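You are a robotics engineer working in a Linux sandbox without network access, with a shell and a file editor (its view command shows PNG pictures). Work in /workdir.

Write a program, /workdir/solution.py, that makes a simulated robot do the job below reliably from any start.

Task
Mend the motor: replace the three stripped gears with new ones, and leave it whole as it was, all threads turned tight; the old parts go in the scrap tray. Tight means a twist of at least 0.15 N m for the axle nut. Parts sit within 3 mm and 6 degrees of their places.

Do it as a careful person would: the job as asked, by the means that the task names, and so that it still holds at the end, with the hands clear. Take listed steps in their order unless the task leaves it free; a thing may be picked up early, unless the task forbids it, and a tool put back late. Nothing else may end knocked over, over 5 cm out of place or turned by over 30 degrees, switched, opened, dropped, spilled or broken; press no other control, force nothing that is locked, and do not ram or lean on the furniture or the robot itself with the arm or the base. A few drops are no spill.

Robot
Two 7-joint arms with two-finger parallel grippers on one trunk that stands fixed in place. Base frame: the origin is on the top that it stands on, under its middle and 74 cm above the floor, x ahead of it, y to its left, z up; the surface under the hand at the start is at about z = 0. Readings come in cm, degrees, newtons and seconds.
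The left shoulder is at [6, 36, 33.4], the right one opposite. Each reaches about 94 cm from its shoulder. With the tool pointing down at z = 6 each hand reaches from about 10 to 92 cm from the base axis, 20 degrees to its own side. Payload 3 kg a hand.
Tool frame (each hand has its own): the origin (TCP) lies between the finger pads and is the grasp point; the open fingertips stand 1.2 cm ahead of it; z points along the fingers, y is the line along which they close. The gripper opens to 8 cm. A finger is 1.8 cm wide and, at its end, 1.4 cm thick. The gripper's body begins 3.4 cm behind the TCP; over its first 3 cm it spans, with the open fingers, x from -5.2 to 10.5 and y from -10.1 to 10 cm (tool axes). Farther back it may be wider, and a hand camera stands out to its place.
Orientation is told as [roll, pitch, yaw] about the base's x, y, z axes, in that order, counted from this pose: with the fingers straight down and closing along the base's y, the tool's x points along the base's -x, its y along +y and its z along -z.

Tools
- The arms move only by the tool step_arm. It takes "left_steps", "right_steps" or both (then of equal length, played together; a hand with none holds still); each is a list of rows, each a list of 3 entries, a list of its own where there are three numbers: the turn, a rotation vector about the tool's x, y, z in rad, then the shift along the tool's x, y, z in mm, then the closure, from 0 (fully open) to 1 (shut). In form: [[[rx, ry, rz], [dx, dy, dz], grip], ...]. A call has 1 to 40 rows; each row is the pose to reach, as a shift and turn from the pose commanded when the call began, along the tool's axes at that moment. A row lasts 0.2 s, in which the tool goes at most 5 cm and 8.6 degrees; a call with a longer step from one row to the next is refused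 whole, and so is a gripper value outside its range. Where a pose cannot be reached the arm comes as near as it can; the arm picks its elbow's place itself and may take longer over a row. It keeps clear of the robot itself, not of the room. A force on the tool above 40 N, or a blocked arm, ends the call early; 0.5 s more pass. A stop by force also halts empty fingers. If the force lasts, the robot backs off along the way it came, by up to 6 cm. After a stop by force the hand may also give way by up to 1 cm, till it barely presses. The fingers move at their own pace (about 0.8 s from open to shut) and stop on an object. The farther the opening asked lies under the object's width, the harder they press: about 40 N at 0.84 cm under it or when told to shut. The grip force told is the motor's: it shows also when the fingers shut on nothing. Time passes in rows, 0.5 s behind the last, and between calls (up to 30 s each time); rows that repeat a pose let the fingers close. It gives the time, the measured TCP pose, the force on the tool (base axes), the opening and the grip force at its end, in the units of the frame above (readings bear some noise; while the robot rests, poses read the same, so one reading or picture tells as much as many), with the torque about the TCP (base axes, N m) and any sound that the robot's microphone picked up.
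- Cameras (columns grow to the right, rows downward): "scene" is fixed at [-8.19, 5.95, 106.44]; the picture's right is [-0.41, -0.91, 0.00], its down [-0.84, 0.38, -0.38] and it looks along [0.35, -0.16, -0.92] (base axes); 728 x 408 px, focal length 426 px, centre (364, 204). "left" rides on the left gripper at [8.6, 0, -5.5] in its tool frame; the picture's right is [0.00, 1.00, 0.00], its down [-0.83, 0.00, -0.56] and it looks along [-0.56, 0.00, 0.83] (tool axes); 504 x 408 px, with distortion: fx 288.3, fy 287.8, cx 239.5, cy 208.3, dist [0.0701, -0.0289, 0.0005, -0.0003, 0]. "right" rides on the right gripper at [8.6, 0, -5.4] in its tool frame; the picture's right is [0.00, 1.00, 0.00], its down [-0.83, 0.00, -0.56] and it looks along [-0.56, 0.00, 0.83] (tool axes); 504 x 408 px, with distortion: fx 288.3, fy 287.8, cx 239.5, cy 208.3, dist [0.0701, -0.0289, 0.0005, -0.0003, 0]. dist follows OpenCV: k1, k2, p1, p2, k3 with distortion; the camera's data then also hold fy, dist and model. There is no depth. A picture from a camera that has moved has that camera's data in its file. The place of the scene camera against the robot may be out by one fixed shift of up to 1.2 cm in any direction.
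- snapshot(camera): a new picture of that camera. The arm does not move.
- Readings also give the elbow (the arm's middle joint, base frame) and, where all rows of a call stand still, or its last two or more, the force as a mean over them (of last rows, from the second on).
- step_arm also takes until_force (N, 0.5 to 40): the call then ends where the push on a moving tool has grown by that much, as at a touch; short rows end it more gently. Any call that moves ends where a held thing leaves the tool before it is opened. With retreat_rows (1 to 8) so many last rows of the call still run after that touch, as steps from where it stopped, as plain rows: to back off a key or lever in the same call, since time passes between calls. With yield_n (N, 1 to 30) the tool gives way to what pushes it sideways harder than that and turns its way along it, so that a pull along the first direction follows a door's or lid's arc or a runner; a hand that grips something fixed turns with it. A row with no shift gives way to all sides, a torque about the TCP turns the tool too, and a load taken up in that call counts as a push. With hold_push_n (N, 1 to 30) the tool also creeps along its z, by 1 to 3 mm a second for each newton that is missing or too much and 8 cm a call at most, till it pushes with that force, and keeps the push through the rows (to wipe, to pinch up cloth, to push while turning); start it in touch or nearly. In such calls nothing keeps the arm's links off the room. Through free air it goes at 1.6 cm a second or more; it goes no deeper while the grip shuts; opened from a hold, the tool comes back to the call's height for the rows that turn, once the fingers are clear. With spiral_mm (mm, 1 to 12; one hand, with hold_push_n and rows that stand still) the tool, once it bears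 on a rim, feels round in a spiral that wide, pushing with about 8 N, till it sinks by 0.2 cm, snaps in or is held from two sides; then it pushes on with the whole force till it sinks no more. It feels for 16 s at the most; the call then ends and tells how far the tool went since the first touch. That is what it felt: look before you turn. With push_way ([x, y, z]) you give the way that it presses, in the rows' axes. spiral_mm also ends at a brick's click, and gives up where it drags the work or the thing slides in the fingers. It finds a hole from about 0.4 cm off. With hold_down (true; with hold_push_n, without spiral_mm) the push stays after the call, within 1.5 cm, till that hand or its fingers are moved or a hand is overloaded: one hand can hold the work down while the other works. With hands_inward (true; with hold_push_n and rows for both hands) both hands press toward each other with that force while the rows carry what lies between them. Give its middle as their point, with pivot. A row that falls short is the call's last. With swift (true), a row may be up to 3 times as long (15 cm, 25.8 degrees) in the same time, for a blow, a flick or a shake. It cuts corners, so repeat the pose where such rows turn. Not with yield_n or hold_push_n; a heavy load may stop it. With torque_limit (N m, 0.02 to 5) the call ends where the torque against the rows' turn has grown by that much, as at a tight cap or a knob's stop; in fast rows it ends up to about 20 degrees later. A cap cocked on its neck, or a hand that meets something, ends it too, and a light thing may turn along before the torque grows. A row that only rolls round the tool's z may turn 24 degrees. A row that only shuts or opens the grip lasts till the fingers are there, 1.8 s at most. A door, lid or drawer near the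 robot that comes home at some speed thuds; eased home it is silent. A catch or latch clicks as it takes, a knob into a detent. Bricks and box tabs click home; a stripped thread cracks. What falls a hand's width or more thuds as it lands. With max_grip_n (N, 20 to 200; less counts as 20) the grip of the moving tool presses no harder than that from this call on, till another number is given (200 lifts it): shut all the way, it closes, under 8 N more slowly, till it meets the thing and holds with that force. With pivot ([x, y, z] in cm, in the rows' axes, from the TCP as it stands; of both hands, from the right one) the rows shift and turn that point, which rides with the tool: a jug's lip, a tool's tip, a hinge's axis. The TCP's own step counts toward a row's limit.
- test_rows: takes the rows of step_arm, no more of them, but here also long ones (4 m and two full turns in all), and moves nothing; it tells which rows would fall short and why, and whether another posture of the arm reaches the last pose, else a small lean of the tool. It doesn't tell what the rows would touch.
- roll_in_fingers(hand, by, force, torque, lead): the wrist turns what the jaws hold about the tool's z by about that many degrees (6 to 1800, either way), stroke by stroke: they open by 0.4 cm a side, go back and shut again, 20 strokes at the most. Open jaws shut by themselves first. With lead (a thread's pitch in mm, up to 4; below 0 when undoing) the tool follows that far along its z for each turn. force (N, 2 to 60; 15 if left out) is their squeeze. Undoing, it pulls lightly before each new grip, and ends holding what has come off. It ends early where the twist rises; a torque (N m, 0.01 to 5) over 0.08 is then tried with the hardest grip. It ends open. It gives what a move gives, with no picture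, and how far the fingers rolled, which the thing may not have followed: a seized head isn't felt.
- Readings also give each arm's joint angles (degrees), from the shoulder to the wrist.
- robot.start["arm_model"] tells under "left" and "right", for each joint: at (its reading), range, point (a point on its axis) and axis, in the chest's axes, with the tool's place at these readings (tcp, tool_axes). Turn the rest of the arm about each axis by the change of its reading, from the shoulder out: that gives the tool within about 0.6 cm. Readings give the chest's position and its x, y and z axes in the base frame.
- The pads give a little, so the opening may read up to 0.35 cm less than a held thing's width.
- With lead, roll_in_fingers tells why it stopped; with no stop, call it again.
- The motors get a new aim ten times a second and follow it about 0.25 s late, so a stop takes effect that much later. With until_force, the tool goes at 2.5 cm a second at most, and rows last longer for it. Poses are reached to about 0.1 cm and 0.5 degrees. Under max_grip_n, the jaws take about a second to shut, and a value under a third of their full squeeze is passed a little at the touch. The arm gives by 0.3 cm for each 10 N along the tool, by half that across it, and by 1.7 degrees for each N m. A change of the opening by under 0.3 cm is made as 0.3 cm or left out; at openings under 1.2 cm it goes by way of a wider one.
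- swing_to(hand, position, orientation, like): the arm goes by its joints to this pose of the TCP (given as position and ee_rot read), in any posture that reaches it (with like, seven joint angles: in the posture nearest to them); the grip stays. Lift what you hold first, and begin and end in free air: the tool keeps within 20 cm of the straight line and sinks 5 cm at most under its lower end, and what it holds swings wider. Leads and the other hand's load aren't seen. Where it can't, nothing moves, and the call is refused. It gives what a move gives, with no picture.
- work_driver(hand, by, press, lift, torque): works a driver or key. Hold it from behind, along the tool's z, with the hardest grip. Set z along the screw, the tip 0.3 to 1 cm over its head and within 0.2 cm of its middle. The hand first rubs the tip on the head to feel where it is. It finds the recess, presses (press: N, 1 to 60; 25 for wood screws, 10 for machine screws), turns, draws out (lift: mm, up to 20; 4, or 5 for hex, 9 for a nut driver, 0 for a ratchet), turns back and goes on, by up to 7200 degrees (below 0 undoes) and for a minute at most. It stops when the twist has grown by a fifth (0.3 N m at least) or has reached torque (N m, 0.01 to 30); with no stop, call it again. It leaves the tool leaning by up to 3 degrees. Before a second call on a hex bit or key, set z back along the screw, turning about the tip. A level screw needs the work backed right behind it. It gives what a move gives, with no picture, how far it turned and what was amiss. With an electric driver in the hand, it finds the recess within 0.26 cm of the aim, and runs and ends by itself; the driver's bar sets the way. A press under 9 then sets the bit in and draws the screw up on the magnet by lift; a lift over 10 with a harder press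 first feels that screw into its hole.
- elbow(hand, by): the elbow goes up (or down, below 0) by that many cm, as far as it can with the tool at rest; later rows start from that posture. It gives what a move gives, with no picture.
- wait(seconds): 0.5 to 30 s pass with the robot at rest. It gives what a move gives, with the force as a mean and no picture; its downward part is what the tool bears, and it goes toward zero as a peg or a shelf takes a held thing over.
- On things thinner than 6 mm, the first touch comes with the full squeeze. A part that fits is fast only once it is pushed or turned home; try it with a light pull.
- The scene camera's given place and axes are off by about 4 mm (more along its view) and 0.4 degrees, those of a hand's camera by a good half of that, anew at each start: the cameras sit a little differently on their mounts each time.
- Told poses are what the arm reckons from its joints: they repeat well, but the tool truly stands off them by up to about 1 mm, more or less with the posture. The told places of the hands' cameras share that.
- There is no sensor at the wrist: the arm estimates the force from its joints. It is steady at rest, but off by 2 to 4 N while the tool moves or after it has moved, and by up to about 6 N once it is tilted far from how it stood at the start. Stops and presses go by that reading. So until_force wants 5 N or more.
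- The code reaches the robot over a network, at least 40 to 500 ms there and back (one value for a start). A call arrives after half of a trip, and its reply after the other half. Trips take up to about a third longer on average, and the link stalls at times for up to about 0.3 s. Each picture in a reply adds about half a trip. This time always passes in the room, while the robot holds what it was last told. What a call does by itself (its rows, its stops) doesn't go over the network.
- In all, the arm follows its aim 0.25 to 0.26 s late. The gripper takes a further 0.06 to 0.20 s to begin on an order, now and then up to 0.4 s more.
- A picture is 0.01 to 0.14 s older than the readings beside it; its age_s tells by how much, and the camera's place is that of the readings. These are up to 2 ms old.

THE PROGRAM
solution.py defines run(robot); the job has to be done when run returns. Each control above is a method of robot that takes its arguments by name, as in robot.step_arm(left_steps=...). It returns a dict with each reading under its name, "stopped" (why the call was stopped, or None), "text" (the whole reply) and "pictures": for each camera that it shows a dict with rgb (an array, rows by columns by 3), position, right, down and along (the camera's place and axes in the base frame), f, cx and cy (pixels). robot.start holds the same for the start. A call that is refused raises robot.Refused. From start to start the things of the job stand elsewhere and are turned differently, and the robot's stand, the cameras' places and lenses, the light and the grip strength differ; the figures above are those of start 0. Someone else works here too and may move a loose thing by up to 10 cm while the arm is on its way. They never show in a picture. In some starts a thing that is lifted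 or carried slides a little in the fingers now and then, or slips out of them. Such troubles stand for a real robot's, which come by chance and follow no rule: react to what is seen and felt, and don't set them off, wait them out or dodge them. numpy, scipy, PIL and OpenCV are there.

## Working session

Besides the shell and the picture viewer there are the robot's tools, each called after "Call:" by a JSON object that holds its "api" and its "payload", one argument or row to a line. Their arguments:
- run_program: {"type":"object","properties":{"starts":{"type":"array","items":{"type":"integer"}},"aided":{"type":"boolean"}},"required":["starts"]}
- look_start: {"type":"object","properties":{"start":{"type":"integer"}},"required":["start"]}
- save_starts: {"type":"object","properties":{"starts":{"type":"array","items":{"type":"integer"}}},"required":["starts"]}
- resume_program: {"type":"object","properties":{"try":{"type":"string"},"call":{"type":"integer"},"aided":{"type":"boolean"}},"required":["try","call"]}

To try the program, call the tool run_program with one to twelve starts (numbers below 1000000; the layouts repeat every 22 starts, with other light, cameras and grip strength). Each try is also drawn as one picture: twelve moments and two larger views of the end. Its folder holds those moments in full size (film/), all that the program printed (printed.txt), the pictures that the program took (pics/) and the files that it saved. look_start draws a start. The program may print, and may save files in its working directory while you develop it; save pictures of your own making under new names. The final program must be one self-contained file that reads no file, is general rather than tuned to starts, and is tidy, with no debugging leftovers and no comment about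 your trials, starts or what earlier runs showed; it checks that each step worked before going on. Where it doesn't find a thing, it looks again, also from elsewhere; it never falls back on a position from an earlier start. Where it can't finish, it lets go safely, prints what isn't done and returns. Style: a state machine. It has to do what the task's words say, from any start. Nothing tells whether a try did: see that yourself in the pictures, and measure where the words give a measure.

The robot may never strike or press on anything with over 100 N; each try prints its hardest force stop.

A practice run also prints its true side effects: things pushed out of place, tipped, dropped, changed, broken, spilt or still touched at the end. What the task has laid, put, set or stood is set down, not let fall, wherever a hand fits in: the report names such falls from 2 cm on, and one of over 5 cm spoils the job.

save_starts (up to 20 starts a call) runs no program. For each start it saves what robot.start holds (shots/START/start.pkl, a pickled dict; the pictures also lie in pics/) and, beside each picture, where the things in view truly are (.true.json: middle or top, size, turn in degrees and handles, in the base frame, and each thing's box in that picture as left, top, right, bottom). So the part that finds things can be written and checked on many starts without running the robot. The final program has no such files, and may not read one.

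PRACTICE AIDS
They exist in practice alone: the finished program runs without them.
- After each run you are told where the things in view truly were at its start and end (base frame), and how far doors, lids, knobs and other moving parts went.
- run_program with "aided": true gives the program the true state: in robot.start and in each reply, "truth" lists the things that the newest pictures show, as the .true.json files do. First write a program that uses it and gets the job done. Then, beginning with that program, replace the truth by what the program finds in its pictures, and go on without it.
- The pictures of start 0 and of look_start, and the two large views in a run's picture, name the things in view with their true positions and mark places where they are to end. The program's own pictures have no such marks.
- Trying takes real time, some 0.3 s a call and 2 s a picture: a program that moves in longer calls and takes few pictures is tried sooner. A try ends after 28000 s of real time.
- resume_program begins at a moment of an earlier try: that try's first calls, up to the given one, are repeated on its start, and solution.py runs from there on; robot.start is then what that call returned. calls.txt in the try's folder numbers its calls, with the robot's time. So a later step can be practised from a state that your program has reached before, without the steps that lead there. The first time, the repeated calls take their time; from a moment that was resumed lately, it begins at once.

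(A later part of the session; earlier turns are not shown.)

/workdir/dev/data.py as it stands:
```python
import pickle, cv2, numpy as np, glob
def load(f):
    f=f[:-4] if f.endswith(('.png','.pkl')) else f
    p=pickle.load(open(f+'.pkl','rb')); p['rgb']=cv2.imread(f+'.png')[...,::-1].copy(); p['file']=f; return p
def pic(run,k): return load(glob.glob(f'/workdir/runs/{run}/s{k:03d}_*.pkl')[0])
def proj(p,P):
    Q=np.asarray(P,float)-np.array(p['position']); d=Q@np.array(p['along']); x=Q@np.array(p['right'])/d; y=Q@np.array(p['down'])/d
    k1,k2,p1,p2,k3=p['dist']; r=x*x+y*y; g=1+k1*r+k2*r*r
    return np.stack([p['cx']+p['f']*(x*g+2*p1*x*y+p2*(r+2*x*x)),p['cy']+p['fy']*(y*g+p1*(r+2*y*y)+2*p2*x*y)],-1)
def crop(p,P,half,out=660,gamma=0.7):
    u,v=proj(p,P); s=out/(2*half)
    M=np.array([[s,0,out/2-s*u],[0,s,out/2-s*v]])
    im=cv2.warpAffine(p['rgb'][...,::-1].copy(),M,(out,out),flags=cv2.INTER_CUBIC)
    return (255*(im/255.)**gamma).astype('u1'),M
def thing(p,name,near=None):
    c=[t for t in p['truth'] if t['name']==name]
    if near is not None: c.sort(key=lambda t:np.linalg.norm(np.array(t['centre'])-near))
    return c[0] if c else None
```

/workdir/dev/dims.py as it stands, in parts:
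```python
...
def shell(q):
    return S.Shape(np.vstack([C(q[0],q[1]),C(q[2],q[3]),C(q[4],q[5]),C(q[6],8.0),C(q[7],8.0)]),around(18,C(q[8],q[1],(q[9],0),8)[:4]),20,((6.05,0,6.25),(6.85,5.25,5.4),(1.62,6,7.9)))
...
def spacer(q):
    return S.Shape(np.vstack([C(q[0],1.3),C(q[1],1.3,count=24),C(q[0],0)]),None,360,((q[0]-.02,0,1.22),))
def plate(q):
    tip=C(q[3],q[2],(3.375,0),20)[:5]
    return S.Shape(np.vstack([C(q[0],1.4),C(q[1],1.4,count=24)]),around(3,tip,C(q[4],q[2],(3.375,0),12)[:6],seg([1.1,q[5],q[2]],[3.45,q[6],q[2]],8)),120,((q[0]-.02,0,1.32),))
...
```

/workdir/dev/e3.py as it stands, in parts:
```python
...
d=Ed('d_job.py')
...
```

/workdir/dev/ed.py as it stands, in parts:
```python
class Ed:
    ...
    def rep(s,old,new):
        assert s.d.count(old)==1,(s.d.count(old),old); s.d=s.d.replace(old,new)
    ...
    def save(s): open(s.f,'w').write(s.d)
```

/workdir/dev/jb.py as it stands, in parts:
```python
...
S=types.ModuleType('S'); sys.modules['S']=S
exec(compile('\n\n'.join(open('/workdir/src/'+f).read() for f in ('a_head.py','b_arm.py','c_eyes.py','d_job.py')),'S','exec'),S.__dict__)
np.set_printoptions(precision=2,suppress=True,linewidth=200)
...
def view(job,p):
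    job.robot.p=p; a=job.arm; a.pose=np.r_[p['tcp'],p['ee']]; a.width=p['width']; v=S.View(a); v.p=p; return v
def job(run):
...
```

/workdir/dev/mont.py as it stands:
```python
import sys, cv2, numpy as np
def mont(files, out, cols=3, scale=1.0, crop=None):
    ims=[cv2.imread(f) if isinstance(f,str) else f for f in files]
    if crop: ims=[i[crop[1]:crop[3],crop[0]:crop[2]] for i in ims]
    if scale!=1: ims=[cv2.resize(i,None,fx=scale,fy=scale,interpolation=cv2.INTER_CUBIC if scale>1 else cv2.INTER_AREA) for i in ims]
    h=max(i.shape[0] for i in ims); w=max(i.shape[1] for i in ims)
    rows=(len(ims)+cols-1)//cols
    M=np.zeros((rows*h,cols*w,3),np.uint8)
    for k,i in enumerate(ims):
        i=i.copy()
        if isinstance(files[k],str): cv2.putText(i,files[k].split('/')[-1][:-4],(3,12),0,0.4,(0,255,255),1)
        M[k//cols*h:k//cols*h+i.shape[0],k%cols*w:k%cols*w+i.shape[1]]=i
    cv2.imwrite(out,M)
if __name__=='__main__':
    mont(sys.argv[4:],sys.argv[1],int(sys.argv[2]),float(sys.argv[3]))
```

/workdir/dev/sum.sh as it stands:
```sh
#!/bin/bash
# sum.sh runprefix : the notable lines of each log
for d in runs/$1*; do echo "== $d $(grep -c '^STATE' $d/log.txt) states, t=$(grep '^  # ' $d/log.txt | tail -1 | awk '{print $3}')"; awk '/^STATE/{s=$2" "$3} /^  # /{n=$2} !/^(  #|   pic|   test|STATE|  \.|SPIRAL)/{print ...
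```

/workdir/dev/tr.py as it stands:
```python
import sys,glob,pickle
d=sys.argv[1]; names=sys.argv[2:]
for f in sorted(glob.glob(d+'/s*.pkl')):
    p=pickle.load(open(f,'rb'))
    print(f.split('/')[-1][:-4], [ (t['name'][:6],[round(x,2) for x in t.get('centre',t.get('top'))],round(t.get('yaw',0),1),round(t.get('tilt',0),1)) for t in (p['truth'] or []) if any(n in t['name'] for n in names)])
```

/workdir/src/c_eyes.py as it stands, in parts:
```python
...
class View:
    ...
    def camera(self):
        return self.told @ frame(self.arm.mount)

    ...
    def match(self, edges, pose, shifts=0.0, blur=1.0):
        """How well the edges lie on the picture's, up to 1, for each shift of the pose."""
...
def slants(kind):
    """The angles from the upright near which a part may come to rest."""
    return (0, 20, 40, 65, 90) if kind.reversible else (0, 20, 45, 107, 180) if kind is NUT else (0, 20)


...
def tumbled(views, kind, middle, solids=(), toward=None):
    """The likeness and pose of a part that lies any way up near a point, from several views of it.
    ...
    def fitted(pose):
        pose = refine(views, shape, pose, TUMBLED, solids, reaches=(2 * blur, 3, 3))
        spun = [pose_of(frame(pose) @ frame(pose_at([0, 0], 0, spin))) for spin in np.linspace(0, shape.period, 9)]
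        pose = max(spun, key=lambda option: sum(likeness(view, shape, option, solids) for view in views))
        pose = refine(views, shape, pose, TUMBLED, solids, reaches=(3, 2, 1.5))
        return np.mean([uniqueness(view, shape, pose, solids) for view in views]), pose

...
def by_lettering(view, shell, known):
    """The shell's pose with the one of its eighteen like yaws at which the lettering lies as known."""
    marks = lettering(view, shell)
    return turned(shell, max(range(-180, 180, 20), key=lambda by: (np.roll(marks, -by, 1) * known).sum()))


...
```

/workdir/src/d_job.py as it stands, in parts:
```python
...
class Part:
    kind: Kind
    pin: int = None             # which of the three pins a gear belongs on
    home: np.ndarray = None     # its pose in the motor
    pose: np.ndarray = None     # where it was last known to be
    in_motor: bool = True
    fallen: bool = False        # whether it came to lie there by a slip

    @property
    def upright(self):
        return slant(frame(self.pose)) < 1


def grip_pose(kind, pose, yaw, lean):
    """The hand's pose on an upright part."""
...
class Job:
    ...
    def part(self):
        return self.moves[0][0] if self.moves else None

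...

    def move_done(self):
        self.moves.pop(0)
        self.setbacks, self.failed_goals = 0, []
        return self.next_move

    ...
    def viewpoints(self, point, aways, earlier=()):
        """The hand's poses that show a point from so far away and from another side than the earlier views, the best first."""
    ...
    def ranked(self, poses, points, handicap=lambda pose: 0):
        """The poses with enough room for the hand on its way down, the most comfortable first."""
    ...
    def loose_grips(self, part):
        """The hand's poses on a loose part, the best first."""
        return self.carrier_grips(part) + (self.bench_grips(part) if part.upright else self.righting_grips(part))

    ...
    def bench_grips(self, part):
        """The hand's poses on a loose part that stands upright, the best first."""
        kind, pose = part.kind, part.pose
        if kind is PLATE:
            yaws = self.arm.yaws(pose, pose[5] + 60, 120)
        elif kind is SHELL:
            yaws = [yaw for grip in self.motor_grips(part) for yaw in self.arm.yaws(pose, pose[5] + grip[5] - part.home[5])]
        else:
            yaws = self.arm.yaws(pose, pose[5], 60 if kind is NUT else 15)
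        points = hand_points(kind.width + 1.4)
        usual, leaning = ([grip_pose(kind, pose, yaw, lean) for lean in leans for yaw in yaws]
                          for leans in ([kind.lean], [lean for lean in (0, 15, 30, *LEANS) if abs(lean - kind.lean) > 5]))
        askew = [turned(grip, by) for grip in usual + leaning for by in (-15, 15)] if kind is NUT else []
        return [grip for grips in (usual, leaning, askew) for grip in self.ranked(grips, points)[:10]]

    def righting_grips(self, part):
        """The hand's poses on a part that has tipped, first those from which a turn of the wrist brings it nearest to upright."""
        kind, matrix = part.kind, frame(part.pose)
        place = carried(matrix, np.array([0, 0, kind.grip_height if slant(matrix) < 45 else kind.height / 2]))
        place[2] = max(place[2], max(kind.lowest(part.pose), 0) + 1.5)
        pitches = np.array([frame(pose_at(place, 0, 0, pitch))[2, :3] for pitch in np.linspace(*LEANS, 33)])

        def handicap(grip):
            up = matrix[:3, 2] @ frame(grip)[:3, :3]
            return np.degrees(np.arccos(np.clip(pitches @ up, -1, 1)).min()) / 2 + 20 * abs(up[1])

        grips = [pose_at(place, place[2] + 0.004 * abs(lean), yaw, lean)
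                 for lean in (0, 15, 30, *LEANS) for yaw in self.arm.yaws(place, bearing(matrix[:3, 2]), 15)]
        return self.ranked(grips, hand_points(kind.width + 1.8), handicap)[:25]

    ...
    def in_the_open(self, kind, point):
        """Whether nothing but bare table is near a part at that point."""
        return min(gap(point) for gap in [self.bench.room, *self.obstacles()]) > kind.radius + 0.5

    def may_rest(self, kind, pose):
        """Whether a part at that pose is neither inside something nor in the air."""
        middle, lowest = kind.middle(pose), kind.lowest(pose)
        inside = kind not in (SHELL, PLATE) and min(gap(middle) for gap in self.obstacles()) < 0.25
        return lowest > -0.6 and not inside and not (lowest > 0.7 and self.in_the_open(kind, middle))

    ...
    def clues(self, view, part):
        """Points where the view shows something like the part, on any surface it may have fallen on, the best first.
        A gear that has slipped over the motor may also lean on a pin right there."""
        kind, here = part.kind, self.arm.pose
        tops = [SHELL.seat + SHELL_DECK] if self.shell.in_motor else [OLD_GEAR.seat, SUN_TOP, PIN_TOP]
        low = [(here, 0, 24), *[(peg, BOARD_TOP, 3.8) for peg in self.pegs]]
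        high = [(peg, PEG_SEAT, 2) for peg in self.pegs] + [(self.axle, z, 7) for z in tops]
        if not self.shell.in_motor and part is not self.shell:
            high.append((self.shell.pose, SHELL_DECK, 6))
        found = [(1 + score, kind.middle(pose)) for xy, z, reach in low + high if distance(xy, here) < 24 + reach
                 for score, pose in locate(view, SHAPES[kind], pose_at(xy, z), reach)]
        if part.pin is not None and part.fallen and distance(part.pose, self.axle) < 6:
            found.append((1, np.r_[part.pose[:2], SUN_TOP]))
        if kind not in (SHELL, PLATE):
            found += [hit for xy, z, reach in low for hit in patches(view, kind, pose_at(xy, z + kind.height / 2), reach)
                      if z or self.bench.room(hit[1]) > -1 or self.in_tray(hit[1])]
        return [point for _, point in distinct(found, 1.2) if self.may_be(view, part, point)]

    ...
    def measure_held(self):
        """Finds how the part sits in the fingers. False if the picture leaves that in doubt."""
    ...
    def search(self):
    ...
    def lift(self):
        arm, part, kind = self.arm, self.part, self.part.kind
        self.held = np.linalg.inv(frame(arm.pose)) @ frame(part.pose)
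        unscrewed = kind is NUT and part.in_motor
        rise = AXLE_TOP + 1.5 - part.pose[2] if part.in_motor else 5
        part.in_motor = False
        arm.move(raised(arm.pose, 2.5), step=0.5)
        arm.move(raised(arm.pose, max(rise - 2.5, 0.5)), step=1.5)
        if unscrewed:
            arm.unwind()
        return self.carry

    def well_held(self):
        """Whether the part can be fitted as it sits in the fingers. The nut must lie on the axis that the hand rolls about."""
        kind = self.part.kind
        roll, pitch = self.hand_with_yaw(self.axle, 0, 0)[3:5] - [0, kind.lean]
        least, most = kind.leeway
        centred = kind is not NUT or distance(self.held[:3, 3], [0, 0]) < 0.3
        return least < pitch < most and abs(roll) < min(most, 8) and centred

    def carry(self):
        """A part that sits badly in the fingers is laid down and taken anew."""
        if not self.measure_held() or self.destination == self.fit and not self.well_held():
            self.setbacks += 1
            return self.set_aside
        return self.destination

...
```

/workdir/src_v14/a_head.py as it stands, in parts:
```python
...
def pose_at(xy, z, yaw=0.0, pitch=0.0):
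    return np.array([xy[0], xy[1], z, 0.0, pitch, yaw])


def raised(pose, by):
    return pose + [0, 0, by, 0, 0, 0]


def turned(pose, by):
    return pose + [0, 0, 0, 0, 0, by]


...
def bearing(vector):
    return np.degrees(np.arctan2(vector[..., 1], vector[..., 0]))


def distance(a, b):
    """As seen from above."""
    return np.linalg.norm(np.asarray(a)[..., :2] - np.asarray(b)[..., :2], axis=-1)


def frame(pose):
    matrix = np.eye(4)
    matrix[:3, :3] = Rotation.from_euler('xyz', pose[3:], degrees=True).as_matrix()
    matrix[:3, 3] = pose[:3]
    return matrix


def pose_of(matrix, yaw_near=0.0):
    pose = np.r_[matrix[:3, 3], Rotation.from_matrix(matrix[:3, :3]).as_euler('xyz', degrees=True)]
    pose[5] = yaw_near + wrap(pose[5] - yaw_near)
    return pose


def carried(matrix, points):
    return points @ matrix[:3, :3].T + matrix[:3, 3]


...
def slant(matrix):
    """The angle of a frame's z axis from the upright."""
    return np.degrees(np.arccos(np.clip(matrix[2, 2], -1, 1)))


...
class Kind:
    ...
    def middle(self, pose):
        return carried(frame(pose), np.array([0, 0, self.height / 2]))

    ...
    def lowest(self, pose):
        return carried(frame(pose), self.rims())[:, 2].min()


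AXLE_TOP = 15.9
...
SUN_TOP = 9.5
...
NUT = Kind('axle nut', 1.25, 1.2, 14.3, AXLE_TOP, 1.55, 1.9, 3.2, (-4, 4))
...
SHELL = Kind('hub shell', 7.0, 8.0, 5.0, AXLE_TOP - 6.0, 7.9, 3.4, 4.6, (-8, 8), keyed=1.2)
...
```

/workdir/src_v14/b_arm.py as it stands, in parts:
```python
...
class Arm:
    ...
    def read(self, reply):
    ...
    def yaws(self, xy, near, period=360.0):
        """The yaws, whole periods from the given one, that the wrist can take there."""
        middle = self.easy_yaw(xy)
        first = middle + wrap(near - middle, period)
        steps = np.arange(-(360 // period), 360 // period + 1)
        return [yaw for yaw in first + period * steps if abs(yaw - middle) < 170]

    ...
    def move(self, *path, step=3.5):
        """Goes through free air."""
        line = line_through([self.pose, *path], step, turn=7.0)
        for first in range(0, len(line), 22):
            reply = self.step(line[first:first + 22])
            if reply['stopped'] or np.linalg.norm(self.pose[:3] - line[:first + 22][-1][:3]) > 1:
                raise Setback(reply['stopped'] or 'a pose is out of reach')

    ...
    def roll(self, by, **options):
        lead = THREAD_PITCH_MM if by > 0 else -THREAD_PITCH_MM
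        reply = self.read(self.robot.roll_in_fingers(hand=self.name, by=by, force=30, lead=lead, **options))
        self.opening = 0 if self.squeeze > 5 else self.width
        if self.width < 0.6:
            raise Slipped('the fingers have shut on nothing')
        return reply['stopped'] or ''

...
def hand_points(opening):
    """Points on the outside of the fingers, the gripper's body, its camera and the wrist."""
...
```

```bash
cd /workdir/dev && cat > t82.py <<'E'
from jb import *
import io, contextlib, random, os
from multiprocessing import Pool
cv2.setNumThreads(1)
KIND={'axle':(S.NUT,'axle nut'),'spacer':(S.SPACER,'axle spacer'),'stripped':(S.OLD_GEAR,'stripped gear'),'new':(S.NEW_GEAR,'planet gear'),'retaining':(S.PLATE,'retaining plate'),'hub':(S.SHELL,'hub shell')}
cases=[]
for f in sorted(glob.glob('/workdir/runs/0[345]*/log.txt')):
    run=f.split('/')[-2]
    if int(run[:3])<35 or 'SURVEY' not in open(f).read(): continue
    pics=[]; mine=[]
    for l in open(f):
        if l.startswith('   pic'): pics.append(l.split()[1])
        if 'EXAMINE' in l:
            m=re.match(r'.*EXAMINE \[([^]]*)\] (\S+)',l); 
            sc=float(m.group(2))
            if 0.13<sc<0.45: mine.append((run,pics[-2:],np.array(m.group(1).split(),float),sc))
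    random.seed(1); random.shuffle(mine); cases+=mine[:7]
print(len(cases),flush=True)
def work(c):
    run,pics,pt,sc=c
    try:
        j=job(run); kind,name=KIND[pics[-1].split('_')[-1]]
        vs=[view(j,load(f'/workdir/runs/{run}/{p}')) for p in pics]
        buf=io.StringIO()
        with contextlib.redirect_stdout(buf): s,pose=S.tumbled(vs,kind,pt,[j.axle_solid],toward=vs[0].camera[:3,3])
        first=float(re.search(r'float64\(([-\d.e]+)',buf.getvalue()).group(1))
        tr=[t for v in vs for t in (v.p['truth'] or []) if t['name']==name]
        err=min([np.linalg.norm(np.array(t['centre'])-kind.middle(pose)) for t in tr],default=99)
        t=min(tr,key=lambda t:np.linalg.norm(np.array(t['centre'])-kind.middle(pose))) if tr else {}
        return f"{run} {pics[-1]:24s} first {first:.2f} new {s:.2f} err {err:.2f} slant {S.slant(S.frame(pose)):.0f} true {t.get('tilt',0)} open {j.in_the_open(kind,kind.middle(pose))} rest {j.may_rest(kind,pose)} {'aided' if vs[0].p['truth'] else ''}"
    except Exception as e: return f'{run} {pics} {e!r}'
with Pool(2) as p:
    for r in p.imap(work,cases): print(r,flush=True)
E
OMP_NUM_THREADS=1 OPENBLAS_NUM_THREADS=1 timeout 420 python3 t82.py > /tmp/t82.txt; cat /tmp/t82.txt | cut -c1-130
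```

```text
59
035_start220 s033_search_hub          first 0.25 new 0.26 err 1.36 slant 17 true 180 open False rest True aided
035_start220 s068_search_hub          first 0.35 new 0.35 err 1.02 slant 4 true 180 open False rest True aided
035_start220 s028_search_hub          first 0.30 new 0.33 err 0.84 slant 12 true 180 open False rest True aided
035_start222 s064_search_new          first 0.23 new 0.23 err 4.82 slant 65 true 0 open False rest True aided
035_start223 s084_search_hub          first 0.26 new 0.27 err 1.80 slant 2 true 180 open False rest True aided
035_start224 s124_search_axle         first 0.07 new 0.07 err 43.31 slant 108 true 0 open False rest False aided
035_start224 s096_search_axle         first 0.12 new 0.12 err 46.08 slant 111 true 0 open False rest True aided
035_start224 s141_search_axle         first 0.15 new 0.15 err 60.67 slant 178 true 0 open False rest True aided
035_start224 s139_search_axle         first 0.11 new 0.11 err 61.90 slant 172 true 0 open False rest True aided
035_start224 s117_search_axle         first 0.21 new 0.22 err 35.62 slant 109 true 0 open False rest False aided
035_start224 s014_search_axle         first 0.10 new 0.10 err 44.81 slant 112 true 0 open False rest True aided
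035_start224 s115_search_axle         first 0.18 new 0.19 err 36.72 slant 109 true 0 open False rest False aided
035_start225 s082_search_stripped     first 0.34 new 0.39 err 0.09 slant 39 true 40 open False rest True aided
035_start227 s106_search_axle         first 0.43 new 0.43 err 0.14 slant 3 true 0 open True rest True aided
035_start228 s195_search_stripped     first 0.13 new 0.13 err 99.00 slant 82 true 0 open False rest False aided
035_start228 s159_search_stripped     first 0.21 new 0.23 err 99.00 slant 52 true 0 open False rest False aided
035_start228 s187_search_stripped     first 0.10 new 0.10 err 99.00 slant 44 true 0 open False rest True aided
035_start228 s108_search_stripped     first 0.15 new 0.15 err 99.00 slant 85 true 0 open False rest False aided
035_start228 s060_search_stripped     first 0.09 new 0.09 err 99.00 slant 71 true 0 open False rest True aided
035_start228 s103_search_stripped     first 0.16 new 0.16 err 99.00 slant 78 true 0 open False rest False aided
035_start228 s032_search_stripped     first 0.14 new 0.14 err 16.52 slant 65 true 0 open False rest False aided
035_start231 s273_search_new          first 0.13 new 0.13 err 50.55 slant 90 true 90 open True rest False aided
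035_start231 s277_search_new          first 0.14 new 0.14 err 51.29 slant 89 true 90 open True rest False aided
035_start231 s067_search_new          first 0.06 new 0.06 err 7.15 slant 89 true 0 open False rest False aided
035_start231 s104_search_new          first 0.16 new 0.19 err 54.64 slant 52 true 90 open True rest False aided
035_start231 s219_search_new          first 0.14 new 0.14 err 50.97 slant 87 true 90 open True rest False aided
035_start231 s052_search_new          first 0.08 new 0.08 err 10.00 slant 63 true 0 open False rest True aided
035_start231 s169_search_new          first -0.05 new -0.05 err 54.93 slant 3 true 90 open True rest True aided
036_start243 s128_search_stripped     first -0.04 new -0.04 err 2.10 slant 85 true 0 open False rest True aided
036_start243 s150_search_stripped     first 0.47 new 0.47 err 0.11 slant 0 true 0 open False rest True aided
036_start243 s087_search_stripped     first 0.34 new 0.34 err 0.13 slant 2 true 0 open False rest True aided
036_start251 s039_search_new          first -0.06 new -0.06 err 10.44 slant 2 true 0 open False rest True aided
036_start251 s047_search_new          first 0.48 new 0.48 err 0.09 slant 3 true 0 open False rest True aided
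036_start251 s036_search_new          first 0.17 new 0.17 err 3.51 slant 86 true 0 open False rest False aided
037_start244 s243_search_new          first 0.20 new 0.28 err 49.60 slant 71 true 0 open True rest False aided
037_start244 s180_search_new          first -0.04 new -0.04 err 11.11 slant 6 true 0 open False rest True aided
037_start244 s132_search_new          first 0.12 new 0.12 err 52.12 slant 65 true 0 open True rest True aided
037_start244 s130_search_new          first 0.12 new 0.12 err 50.67 slant 61 true 0 open True rest True aided
037_start244 s236_search_new          first 0.12 new 0.12 err 48.89 slant 68 true 0 open True rest False aided
037_start244 s039_search_stripped     first 0.40 new 0.40 err 0.16 slant 2 true 180 open True rest True aided
037_start244 s098_search_new          first 0.17 new 0.27 err 50.81 slant 70 true 0 open True rest False aided
040_start275 s047_search_stripped     first 0.14 new 0.14 err 99.00 slant 85 true 0 open False rest False aided
040_start275 s050_search_stripped     first 0.12 new 0.12 err 99.00 slant 78 true 0 open False rest False aided
040_start275 s069_search_stripped     first 0.14 new 0.14 err 99.00 slant 76 true 0 open False rest False aided
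040_start275 s034_search_stripped     first 0.22 new 0.23 err 99.00 slant 52 true 0 open False rest False aided
040_start275 s043_search_stripped     first 0.15 new 0.17 err 99.00 slant 62 true 0 open True rest False aided
040_start281 s038_search_new          first 0.34 new 0.56 err 0.22 slant 22 true 22 open False rest True aided
040_start283 s069_search_axle         first 0.41 new 0.41 err 0.06 slant 2 true 0 open True rest True aided
041_start281 s042_search_new          first 0.54 new 0.54 err 0.12 slant 1 true 0 open False rest True aided
044_start315 s077_search_axle         first 0.36 new 0.37 err 0.17 slant 107 true 107 open True rest True aided
044_start315 s083_search_axle         first 0.29 new 0.29 err 0.19 slant 108 true 107 open True rest True aided
044_start315 s071_search_axle         first 0.31 new 0.31 err 0.11 slant 109 true 107 open True rest True aided
044_start320 s234_search_axle         first 0.14 new 0.14 err 19.72 slant 159 true 0 open True rest True aided
044_start320 s178_search_axle         first 0.15 new 0.15 err 35.71 slant 24 true 0 open False rest True aided
044_start320 s325_search_axle         first 0.19 new 0.28 err 74.96 slant 50 true 0 open False rest False aided
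044_start320 s322_search_axle         first 0.06 new 0.06 err 84.98 slant 12 true 0 open False rest True aided
044_start320 s227_search_axle         first 0.13 new 0.13 err 19.79 slant 13 true 0 open True rest False aided
044_start320 s117_search_axle         first 0.09 new 0.09 err 40.01 slant 43 true 0 open True rest False aided
044_start320 s213_search_axle         first 0.08 new 0.08 err 66.80 slant 174 true 0 open False rest False aided
```

```bash
cd /workdir && sed -i "/FIRST/d" src/c_eyes.py && ./build.sh dev
```

```text
(no output)
```

Call:
{"api": "run_program", "payload": {
  "starts": [469,472],
  "aided": true
}}

```text
start 469: the program ran to its end; ended at 1324 s after 630 calls; force stops 0; side effects: none; picture: runs/057_start469/film.png
truly, at the start (base frame, cm): planet gear middle [27.0, -22.8, 2.9], turned -100.0 degrees; planet gear middle [25.7, -30.2, 2.9], turned -69.0 degrees; planet gear middle [24.4, -37.6, 2.9], turned -38.0 degrees; hub shell middle [15.0, -8.0, 9.0], turned -90.0 degrees; axle nut middle [15.0, -8.0, 14.9], turned -90.0 degrees; mot scrap top [18.2, 17.6, 0.4], turned -115.0 degrees; hub motor leaflet middle [43.8, -6.0, 13.3], turned -91.0 degrees; yellow lead middle [38.2, -57.6, 0.3]; green lead middle [30.3, -57.5, 0.3]; white lead middle [45.9, -56.0, 0.3]; yellow plug middle [36.1, -67.1, 0.6], turned 0.0 degrees; green plug middle [32.3, -67.1, 0.6], turned 0.0 degrees; yellow plug middle [40.1, -67.1, 0.6], turned 0.0 degrees; white plug middle [43.9, -65.6, 0.6], turned 0.0 degrees; green plug middle [28.3, -67.1, 0.6], turned 0.0 degrees; white plug middle [47.9, -65.6, 0.6], turned 0.0 degrees
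truly, at the end (base frame, cm): hub shell middle [16.0, -5.3, 11.6], turned -81.0 degrees; axle spacer middle [36.1, 22.0, 0.7], turned -40.0 degrees; axle nut middle [24.1, 2.0, 0.6], turned -77.0 degrees; stripped gear middle [18.4, 15.0, 1.0], turned -30.0 degrees; stripped gear middle [15.2, 11.4, 1.0], turned -120.0 degrees; stripped gear middle [21.5, 21.4, 1.0], turned -50.0 degrees; mot scrap top [18.2, 17.6, 0.4], turned -115.0 degrees; yellow t-shirt middle [33.1, 44.1, 3.5], its own corners (two of the hem, then the upper outer ends) [[27.1, 41.7, 0.1], [32.2, 46.4, 0.1], [43.9, 43.1, 0.1], [35.5, 40.3, 0.1]], the middle of its top edge [34.7, 41.9, 7.6], 17% lying open
search: hub shell not found
Not done: fit hub shell, fit spacer, fit axle nut

start 472: the program ran to its end; ended at 961 s after 413 calls; force stops 0; side effects: none; picture: runs/057_start472/film.png
truly, at the start (base frame, cm): planet gear middle [20.5, -3.2, 2.9], turned -80.0 degrees; planet gear middle [21.8, -10.6, 2.9], turned -49.0 degrees; planet gear middle [23.2, -18.0, 2.9], turned -18.0 degrees; hub shell middle [15.0, 12.0, 9.0], turned -90.0 degrees; axle nut middle [15.0, 12.0, 14.9], turned -90.0 degrees; mot scrap top [25.0, 32.9, 0.4], turned -92.0 degrees; yellow t-shirt middle [33.1, 64.1, 3.5], its own corners (two of the hem, then the upper outer ends) [[27.1, 61.7, 0.1], [32.2, 66.4, 0.1], [43.9, 63.1, 0.1], [35.5, 60.3, 0.1]], the middle of its top edge [34.7, 61.9, 7.6], 17% lying open; hub motor leaflet middle [43.3, 12.2, 13.3], turned -90.0 degrees
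truly, at the end (base frame, cm): planet gear middle [11.6, 12.0, 8.9], turned -7.0 degrees; planet gear middle [16.7, 9.1, 8.9], turned 154.0 degrees; planet gear middle [16.7, 14.9, 8.9], turned 7.0 degrees; hub shell middle [15.0, 12.0, 9.0], turned -89.0 degrees; axle spacer middle [15.0, 12.0, 13.6], turned -101.0 degrees; axle nut middle [15.0, 12.0, 14.9], turned 130.0 degrees; stripped gear middle [27.2, 35.3, 1.0], turned -165.0 degrees; stripped gear middle [23.6, 30.8, 1.0], turned -175.0 degrees; stripped gear middle [25.0, 26.0, 1.0], turned 90.0 degrees; mot scrap top [25.0, 32.9, 0.4], turned -92.0 degrees; scrap tray middle [25.0, 32.9, 1.5], turned -92.0 degrees; hub motor leaflet middle [43.9, 13.2, 13.3], turned -89.0 degrees; hub motor core middle [15.0, 12.0, 8.0], turned -90.0 degrees; yellow t-shirt middle [33.1, 64.1, 3.5], its own corners (two of the hem, then the upper outer ends) [[27.1, 61.7, 0.1], [32.2, 66.4, 0.1], [43.9, 63.1, 0.1], [35.5, 60.3, 0.1]], the middle of its top edge [34.7, 61.9, 7.6], 17% lying open
SPIRAL new gear [ 0.05 -0.12 -0.14 -0.01 -0.01  0.24]
The motor is mended.
```

```bash
cd /workdir; bash dev/sum.sh 057_start469 130 | head -30; grep -n "STATE" runs/057_start469/log.txt | tail -22; python3 dev/tr.py runs/057_start472 leaflet | awk '{print $1,$3,$4,$5,$6}' | uniq -f1 | head -20
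```

```text
== runs/057_start469 105 states, t=1323.9
  [93 set_aside hub] TUMBLED IN HAND 0.6684650139384171 [45.99 29.86  4.89 -0.71  0.04  1.9 ]
  [233 fit new] AGAIN new gear [ 0.01 -0.04 -0.14 -0.09 -0.01  0.23]
  [257 fit new] AGAIN new gear [-0.   -0.05  0.05 -0.01  0.3   0.06]
  [258 fit new] AGAIN new gear [-0.   -0.06  0.05 -0.01 -0.2  -0.04]
  [259 fit new] fit: the bore does not find its post
  [326 fit hub] fit: the part has left the fingers
  [477 search hub] search: hub shell not found
  [628 search hub] search: hub shell not found
  [630 withdraw hub] Not done: fit hub shell, fit spacer, fit axle nut
  [630 withdraw hub] real seconds 1506
362:STATE next_move retaining plate
363:STATE reach_for_loose_part retaining plate
368:STATE grasp retaining plate
372:STATE lift retaining plate
375:STATE carry retaining plate
378:STATE fit retaining plate
390:STATE check_seat retaining plate
395:STATE move_done retaining plate
396:STATE next_move hub shell
397:STATE reach_for_loose_part hub shell
401:STATE grasp hub shell
405:STATE lift hub shell
408:STATE carry hub shell
411:STATE fit hub shell
415:STATE recover hub shell
418:STATE resume hub shell
419:STATE search hub shell
536:STATE recover hub shell
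538:STATE resume hub shell
539:STATE search hub shell
656:STATE free_hand hub shell
657:STATE withdraw hub shell
s000_find_motor_axle mo', [43.3, 12.2, 13.3],
s003_survey_axle    
s004_survey_axle mo', [43.3, 12.2, 13.3],
s009_set_aside_axle    
s011_carry_spacer mo', [43.3, 12.2, 13.3],
s015_set_aside_hub    
s017_inspect_gearing_retaining mo', [43.3, 12.2, 13.3],
s019_set_aside_retaining    
s021_carry_stripped mo', [43.3, 12.2, 13.3],
s038_reach_for_loose_part_new    
s040_fit_new mo', [43.3, 12.2, 13.3],
s042_reach_for_loose_part_retaining    
s044_fit_retaining mo', [43.3, 12.2, 13.3],
s046_reach_for_loose_part_hub    
s048_fit_hub mo', [43.3, 12.2, 13.3],
s051_carry_spacer mo', [43.9, 13.2, 13.3],
s054_reach_for_loose_part_axle    
s056_fit_axle mo', [43.9, 13.2, 13.3],
```

```bash
cd /workdir && sed -n 405,440p runs/057_start469/log.txt | grep -v '^   test' | cut -c1-190; grep -c EXAMINE runs/057_start469/log.txt; python3 dev/tr.py runs/057_start469 'hub shell' | sed -n 46,54p; python3 dev/mont.py v/m.png 3 1.0 $(ls runs/057_start469/s*_recover_hub.png | head -1) $(ls runs/057_start469/s*_search_hub.png | head -5); grep -n -A32 "pic s049" runs/057_start472/log.txt | grep -v '   test' | cut -c1-170
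```

```text
STATE lift hub shell
  # 321 709.2 r861   [46.05,29.93,10.42] [0.0,0.1,-37.9] [1.8,-0.5,-6.9] 3.38 [19.2,4.4,-10.1,155.3,2.2,20.5,-30.8]  
  # 322 710.2 r862   [46.0,29.92,12.98] [0.0,0.0,-37.8] [0.3,0.4,-6.5] 3.38 [19.1,-0.4,-10.5,155.5,-0.2,24.9,-29.1]  
STATE carry hub shell
   pic s052_carry_hub (call 323)
  . HELD [ -0.01   0.05  -7.95   0.    -0.03 160.05] [ -0.03  -0.02  -7.95  -0.01  -0.01 159.72]
STATE fit hub shell
  # 325 716.4 r871   [20.86,7.36,28.58] [-0.1,-0.1,-114.1] [0.7,1.2,-4.9] 3.38 [57.8,-38.6,4.9,161.5,3.7,57.1,-54.5]  
  # 326 718.4 r874   [14.95,-8.08,28.21] [0.1,0.3,-149.7] [-0.2,0.2,-0.2] 0.55 [68.2,-13.3,10.2,141.1,2.6,52.1,-73.2] STOP stopped in row 8 (left hand): the held thing left the tool ['heard:
fit: the part has left the fingers
STATE recover hub shell
   pic s053_recover_hub (call 327)
  # 328 719.8 r875   [14.95,-8.11,28.23] [0.1,0.1,-149.6] [0.8,-0.2,-0.1] 4.64 [68.2,-13.3,10.2,141.1,2.8,52.0,-73.1]  
STATE resume hub shell
STATE search hub shell
  # 330 723.0 r878   [14.98,-7.89,21.15] [0.2,0.2,-120.0] [1.8,-0.6,2.4] 8.0 [63.8,-6.4,14.9,145.7,2.1,40.5,-43.0]  
   pic s054_search_hub (call 331)
  # 332 727.8 r885 elbow {'by': 15} [14.98,-7.89,21.17] [0.2,0.1,-120.0] [1.7,-0.6,2.3] 8.0 [63.8,-6.4,14.9,145.7,2.2,40.5,-43.1]  
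  # 334 731.8 r888   [14.97,-8.03,21.18] [-0.2,-0.1,149.9] [1.3,0.5,1.8] 8.0 [67.9,-6.0,10.7,145.3,1.6,40.8,-132.8]  
   pic s055_search_hub (call 335)
  # 337 739.9 r897   [14.97,-7.98,21.28] [-0.1,-0.1,-64.8] [-0.1,-0.9,0.5] 8.0 [56.8,-6.7,21.9,145.5,3.9,40.7,10.8]  
  # 338 741.7 r898   [14.97,-8.05,21.13] [0.0,-0.2,-29.8] [1.4,-0.3,0.4] 8.0 [53.9,-6.6,24.9,145.5,4.0,40.5,45.8]  
   pic s056_search_hub (call 339)
  # 340 746.8 r907 elbow {'by': 15} [14.97,-8.05,21.13] [0.0,-0.1,-29.9] [1.3,-0.4,0.5] 8.0 [53.9,-6.6,24.9,145.5,4.0,40.5,45.7]  
  # 342 748.4 r908   [14.63,-7.77,22.0] [0.1,0.3,-29.9] [-0.6,-1.4,-1.7] 8.0 [59.4,-7.8,19.6,145.4,4.1,42.2,45.9]  
   pic s057_search_hub (call 343)
  # 344 758.2 r924 elbow {'by': 15} [14.63,-7.77,21.99] [0.1,0.3,-29.9] [-0.6,-1.5,-1.8] 8.0 [59.4,-7.8,19.6,145.4,4.1,42.2,45.9]  
  # 346 761.5 r926   [14.55,-8.36,22.0] [0.1,-0.1,30.0] [0.8,1.7,0.1] 8.0 [53.8,-7.3,25.5,144.5,4.6,42.2,105.7]  
   pic s058_search_hub (call 347)
  # 348 771.4 r941 elbow {'by': 15} [14.55,-8.36,22.01] [0.1,-0.1,29.9] [0.8,1.6,0.2] 8.0 [53.8,-7.3,25.5,144.6,4.6,42.2,105.6]  
  # 350 773.8 r943   [9.47,-7.92,22.04] [-0.4,0.2,-0.2] [1.6,-0.5,-0.1] 8.0 [59.2,-9.6,26.6,146.9,6.8,41.5,80.3]  
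   pic s059_search_hub (call 351)
  # 352 781.0 r953 elbow {'by': 15} [9.48,-7.92,22.03] [-0.4,0.2,-0.1] [1.6,-0.5,-0.2] 8.0 [59.2,-9.6,26.6,146.9,6.8,41.5,80.3]  
  # 354 783.3 r955   [29.53,-7.94,22.05] [0.0,0.0,0.3] [-0.5,-0.3,1.1] 8.0 [46.4,0.7,15.5,135.8,-0.3,43.6,62.3]  
   pic s060_search_hub (call 355)
  # 356 787.1 r961 elbow {'by': 15} [29.53,-7.94,22.05] [0.0,0.0,0.3] [-0.6,-0.3,1.2] 8.0 [46.4,0.7,15.5,135.8,-0.3,43.6,62.3]  
0
s045_fit_new [('hub sh', [46.1, 30.0, 4.0], 22.0, 0)]
s046_check_seat_new [('hub sh', [46.1, 30.0, 4.0], 22.0, 0)]
s047_reach_for_loose_part_retaining [('hub sh', [46.1, 30.0, 4.0], 22.0, 0)]
s048_carry_retaining [('hub sh', [46.1, 30.0, 4.0], 22.0, 0)]
s049_fit_retaining [('hub sh', [46.1, 30.0, 4.0], 22.0, 0)]
s050_check_seat_retaining [('hub sh', [46.1, 30.0, 4.0], 22.0, 0)]
s051_reach_for_loose_part_hub [('hub sh', [46.1, 30.0, 4.0], 22.0, 0)]
s052_carry_hub [('hub sh', [46.0, 29.9, 9.0], 22.0, 0)]
s053_recover_hub [('hub sh', [16.0, -5.3, 11.6], -81.0, 38)]
446:   pic s049_check_seat_hub (call 360)
447-  . SEAT hub shell [ 0.01  0.01  0.04  0.   -0.02  0.53]
448-STATE move_done hub shell
449-STATE next_move spacer
450-STATE reach_for_loose_part spacer
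451-  # 361 731.5 r879 elbow {'by': 15} [14.99,12.09,19.1] [-0.1,0.2,150.6] [-0.6,-0.7,0.5] 4.58 [64.7,2.7,14.7,138.7,-1.4,38.7,-70.2]  
452-  # 363 735.9 r882   [53.94,-18.29,22.01] [0.1,-0.2,74.6] [-0.2,-0.8,0.4] 3.57 [32.9,2.7,-12.7,133.4,1.1,44.0,-55.2]  
453-  # 364 737.5 r883   [54.04,-18.07,7.38] [0.0,-0.1,75.1] [-0.1,-1.2,0.2] 3.57 [30.1,21.8,-8.7,134.3,8.0,24.3,-60.4]  
454-   pic s050_reach_for_loose_part_spacer (call 365)
455-STATE grasp spacer
456-  # 366 739.2 r886   [54.05,-18.21,3.56] [0.0,-0.1,75.1] [-0.7,0.0,-0.1] 3.57 [30.0,27.7,-8.2,133.0,11.3,19.8,-62.9]  
457-  # 367 741.4 r887  {'until_force': 7} [54.04,-18.17,1.38] [-0.2,0.3,75.0] [-0.2,-1.4,-0.9] 3.57 [29.6,31.1,-7.4,131.9,11.6,17.6,-62.9]  
458-  # 369 742.5 r889   [54.04,-18.16,1.37] [-0.2,0.3,75.0] [-0.1,-1.4,-1.0] 2.07 [29.5,31.1,-7.4,131.9,11.6,17.6,-62.9]  
459-STATE lift spacer
460-  # 370 744.1 r891   [54.03,-18.16,3.83] [-0.2,0.3,75.0] [-0.2,-0.8,-1.1] 2.07 [30.4,27.3,-8.5,133.1,10.4,20.2,-61.9]  
461-  # 371 745.1 r892   [54.0,-18.16,6.32] [-0.2,0.3,75.0] [-0.2,-0.4,0.1] 2.07 [31.2,23.4,-9.6,134.1,8.9,23.1,-60.8]  
462-STATE carry spacer
463-   pic s051_carry_spacer (call 372)
464-  . HELD [  0.01   0.01  -1.37   0.34   0.12 -75.  ] [  0.1    0.01  -1.37   0.34   0.12 -75.01]
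465-STATE fit spacer
466-  # 374 750.6 r900   [23.74,-7.01,22.15] [-0.2,0.0,103.3] [0.1,-0.9,-0.6] 2.05 [54.8,-27.2,4.2,164.1,2.6,43.0,-46.6]  
467-  # 375 753.4 r904   [15.11,11.96,19.09] [0.0,0.7,119.7] [0.8,0.5,0.9] 2.05 [62.6,2.7,16.7,138.5,-1.9,39.4,-38.9]  
468-   pic s052_fit_spacer (call 376)
469-  . HELD [  0.1    0.01  -1.37   0.34   0.12 -75.01] [  0.12  -0.02  -1.37   0.35   0.11 -75.03]
470-  # 377 754.7 r907   [15.01,11.92,18.39] [-0.2,0.3,120.2] [0.3,-0.8,-0.1] 2.05 [62.6,3.4,16.7,139.2,-2.1,37.7,-39.2]  
471-  # 378 755.7 r908   [15.1,11.92,17.68] [-0.2,0.3,120.1] [0.3,-0.4,1.0] 2.05 [62.5,4.3,16.7,139.3,-2.6,36.7,-39.0]  
472-  # 379 758.5 r913  {'until_force': 7} [14.99,11.98,16.72] [-0.2,0.2,119.7] [-1.1,-1.2,-0.3] 2.05 [62.6,5.6,16.7,139.5,-3.3,35.2,-37.9]  
473-  # 380 761.8 r920  {'until_force': 10} [14.99,11.98,14.36] [-0.2,0.1,120.3] [-3.6,1.1,3.0] 2.05 [62.6,8.9,16.4,139.8,-5.2,31.8,-37.1]  
474-  . FIT spacer [-0.05  0.04 -0.01 -0.   -0.2   0.3 ]
475-  # 381 763.4 r924   [14.98,11.98,14.35] [-0.1,0.2,120.2] [-0.6,-0.8,-0.4] 3.36 [62.6,9.0,16.4,139.7,-5.3,31.9,-37.0]  
476-  # 382 764.8 r925   [15.02,11.94,19.08] [-0.2,0.2,120.2] [-0.2,-0.4,-0.6] 3.36 [61.8,2.5,17.6,139.0,-1.6,38.7,-39.6]  
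477-STATE check_seat spacer
478-   pic s053_check_seat_spacer (call 383)
```

View /workdir/v/m.png

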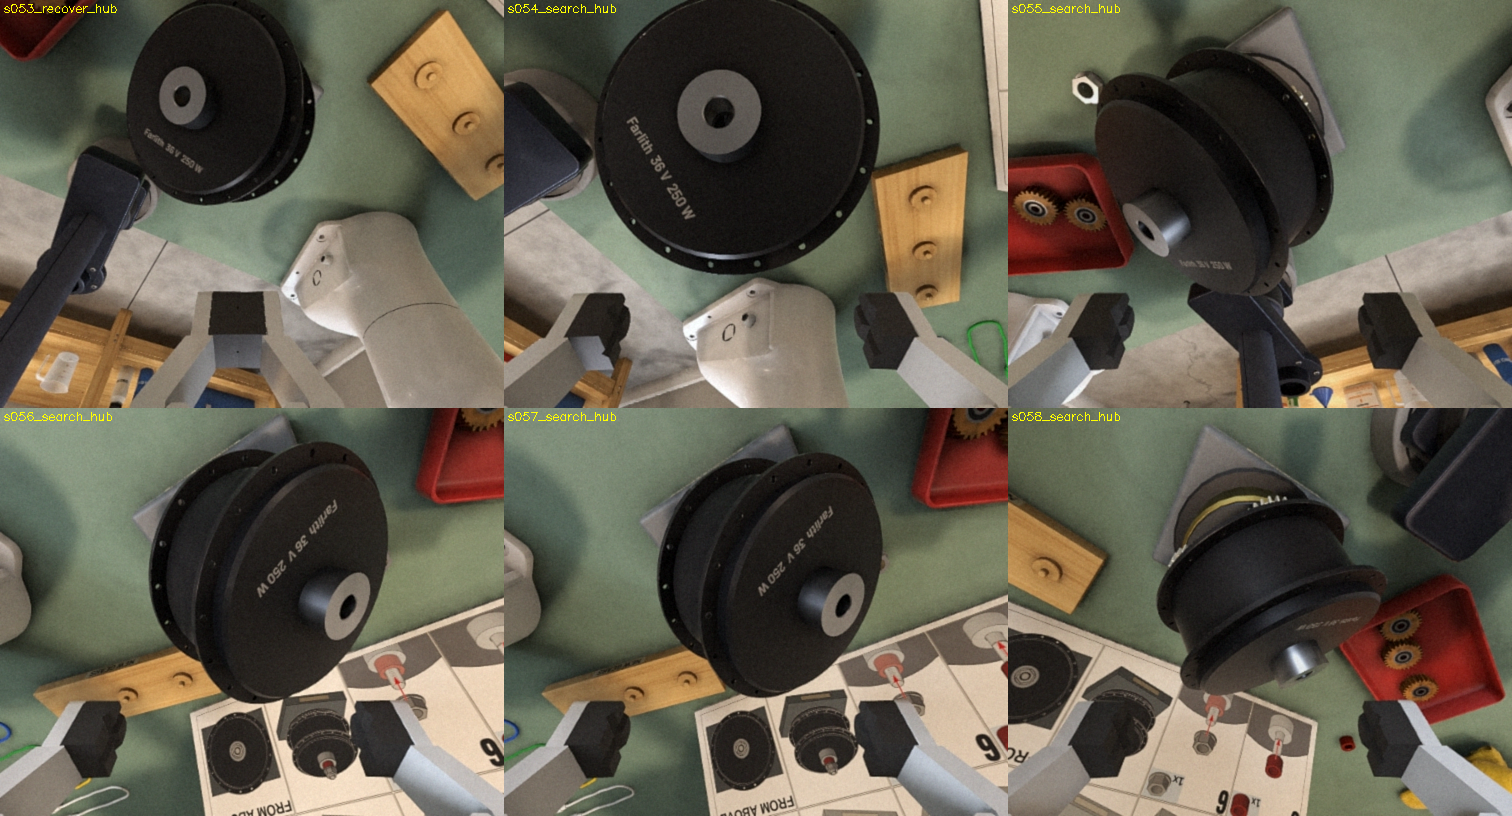

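```bash
cd /workdir && rm -rf src_v15 && cp -r src src_v15 && python3 - <<'E'
import sys; sys.path.insert(0,'dev')
from ed import Ed
e=Ed('c_eyes.py')
e.rep("(0, 20, 45, 107, 180) if kind is NUT else (0, 20)","(0, 20, 45, 107, 180) if kind is NUT else (0, 20, 38)")
e.rep('''    return turned(shell, max(range(-180, 180, 20), key=lambda by: (np.roll(marks, -by, 1) * known).sum()))''',
'''    return spun(shell, max(range(-180, 180, 20), key=lambda by: (np.roll(marks, -by, 1) * known).sum()))''')
e.rep('''        spun = [pose_of(frame(pose) @ frame(pose_at([0, 0], 0, spin))) for spin in np.linspace(0, shape.period, 9)]
        pose = max(spun, key=''','''        options = [spun(pose, by) for by in np.linspace(0, shape.period, 9)]
        pose = max(options, key=''')
e.save()
e=Ed('a_head.py')
e.rep('''def carried(matrix, points):''','''def spun(pose, by):
    """The pose turned about its own z axis."""
    return pose_of(frame(pose) @ frame(pose_at([0, 0], 0, by)), pose[5] + by)


def carried(matrix, points):''')
e.save()
e=Ed('d_job.py')
e.rep('''        A gear that has slipped over the motor may also lean on a pin right there."""''','''        What has slipped over the motor may also hang right there, a gear on a pin and the shell on the axle."""''')
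e.rep('''            found.append((1, np.r_[part.pose[:2], SUN_TOP]))
''','''            found.append((1, np.r_[part.pose[:2], SUN_TOP]))
        if part is self.shell and part.fallen and distance(part.pose, self.axle) < 12:
            found.append((1, np.r_[self.axle, AXLE_TOP - SHELL.height / 2]))
''')
e.rep('''        pitches = np.array([frame(pose_at(place, 0, 0, pitch))''','''        if kind is SHELL:
            square = [pose_at(place, place[2], yaw, side * slant(matrix))
                      for side in (1, -1) for yaw in self.arm.yaws(place, bearing(side * matrix[:3, 2]))]
            return self.ranked(square, hand_points(kind.width + 1.8))
        pitches = np.array([frame(pose_at(place, 0, 0, pitch))''')
e.rep('''        rise = AXLE_TOP + 1.5 - part.pose[2] if part.in_motor else 5
        part.in_motor = False
        arm.move(raised(arm.pose, 2.5), step=0.5)
''','''        rise = AXLE_TOP + 1.5 - part.pose[2] if part.in_motor else 5
        way = np.array([0, 0, 1.0])
        if self.shell_askew and distance(part.pose, self.axle) < kind.radius:
            rise, way = AXLE_TOP + 2 - kind.lowest(part.pose), frame(part.pose)[:3, 2]
        part.in_motor = False
        arm.move(arm.pose + np.r_[2.5 * way, 0, 0, 0], step=0.5)
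''')
e.rep('''        if not self.measure_held() or self.destination == self.fit and not self.well_held():
''','''        if self.shell_askew or not self.measure_held() or self.destination == self.fit and not self.well_held():
''')
e.rep('''    def move_done(self):''','''    @property
    def shell_askew(self):
        """Whether the part in work is the shell and has come to rest aslant."""
        return self.part is self.shell and self.shell.fallen and not self.shell.upright

    def move_done(self):''')
e.save()
E
cd dev; cat > t83.py <<'E'
from jb import *
run='057_start469'; j=job(run)
for p in (j.nut,j.spacer,j.shell): p.in_motor=False
j.nut.pose=S.pose_at([24.1,2],0); j.spacer.pose=S.pose_at([36,22],0); j.plate.home=j.plate.pose=S.pose_at(j.axle,9.6,180)
j.moves=[(j.shell,j.fit)]; j.shell.fallen=True; j.shell.pose=S.pose_at(j.axle,20)
vs={k:view(j,pic(run,k)) for k in (53,54,55,56,57,58,59)}
print(j.clues(vs[57],j.shell)); pt=np.r_[j.axle,11.9]
print(j.viewpoints(pt,4+np.array([6,10,12,17,23]))[:2])
for a,b in ((57,58),(54,56)):
    t=time.time(); sc,pose=S.tumbled([vs[a],vs[b]],S.SHELL,pt,[j.axle_solid],toward=vs[57].camera[:3,3]); print(sc,pose,S.SHELL.middle(pose),S.slant(S.frame(pose)),j.may_rest(S.SHELL,pose),S.SHELL.lowest(pose),time.time()-t,flush=True)
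    j.shell.pose=S.by_lettering(vs[b],pose,j.lettering); print(j.shell.pose, j.loose_grips(j.shell))
E
timeout 100 python3 t83.py
```

```text
[array([14.98, -7.99, 11.9 ])]
[array([14.48, -7.99, 21.9 ,  0.  ,  0.  ,  0.  ]), array([ 14.55,  -7.74,  21.9 ,   0.  ,   0.  , -30.  ])]
0.4336316628248398 [ 15.23  -7.49   8.2   35.97  -7.22 172.3 ] [15.94 -5.21 11.41] 36.59373697265422 True 4.120682311337913 5.545685529708862
[ 15.23  -7.49   8.2  -32.15  18.5    9.27] [array([  16.64,   -3.  ,   14.54,    0.  ,  -36.59, -107.52])]
0.25048458742398044 [  14.88   -7.35    7.52   33.59  -11.06 -152.62] [14.43 -5.09 10.79] 35.159385907000036 True 3.5548888680606794 5.5328240394592285
[  14.88   -7.35    7.52  -28.54   21.46 -314.79] [array([ 13.99,  -2.89,  13.98,   0.  , -35.16, -78.72]), array([  13.99,   -2.89,   13.98,    0.  ,   35.16, -258.72])]
```

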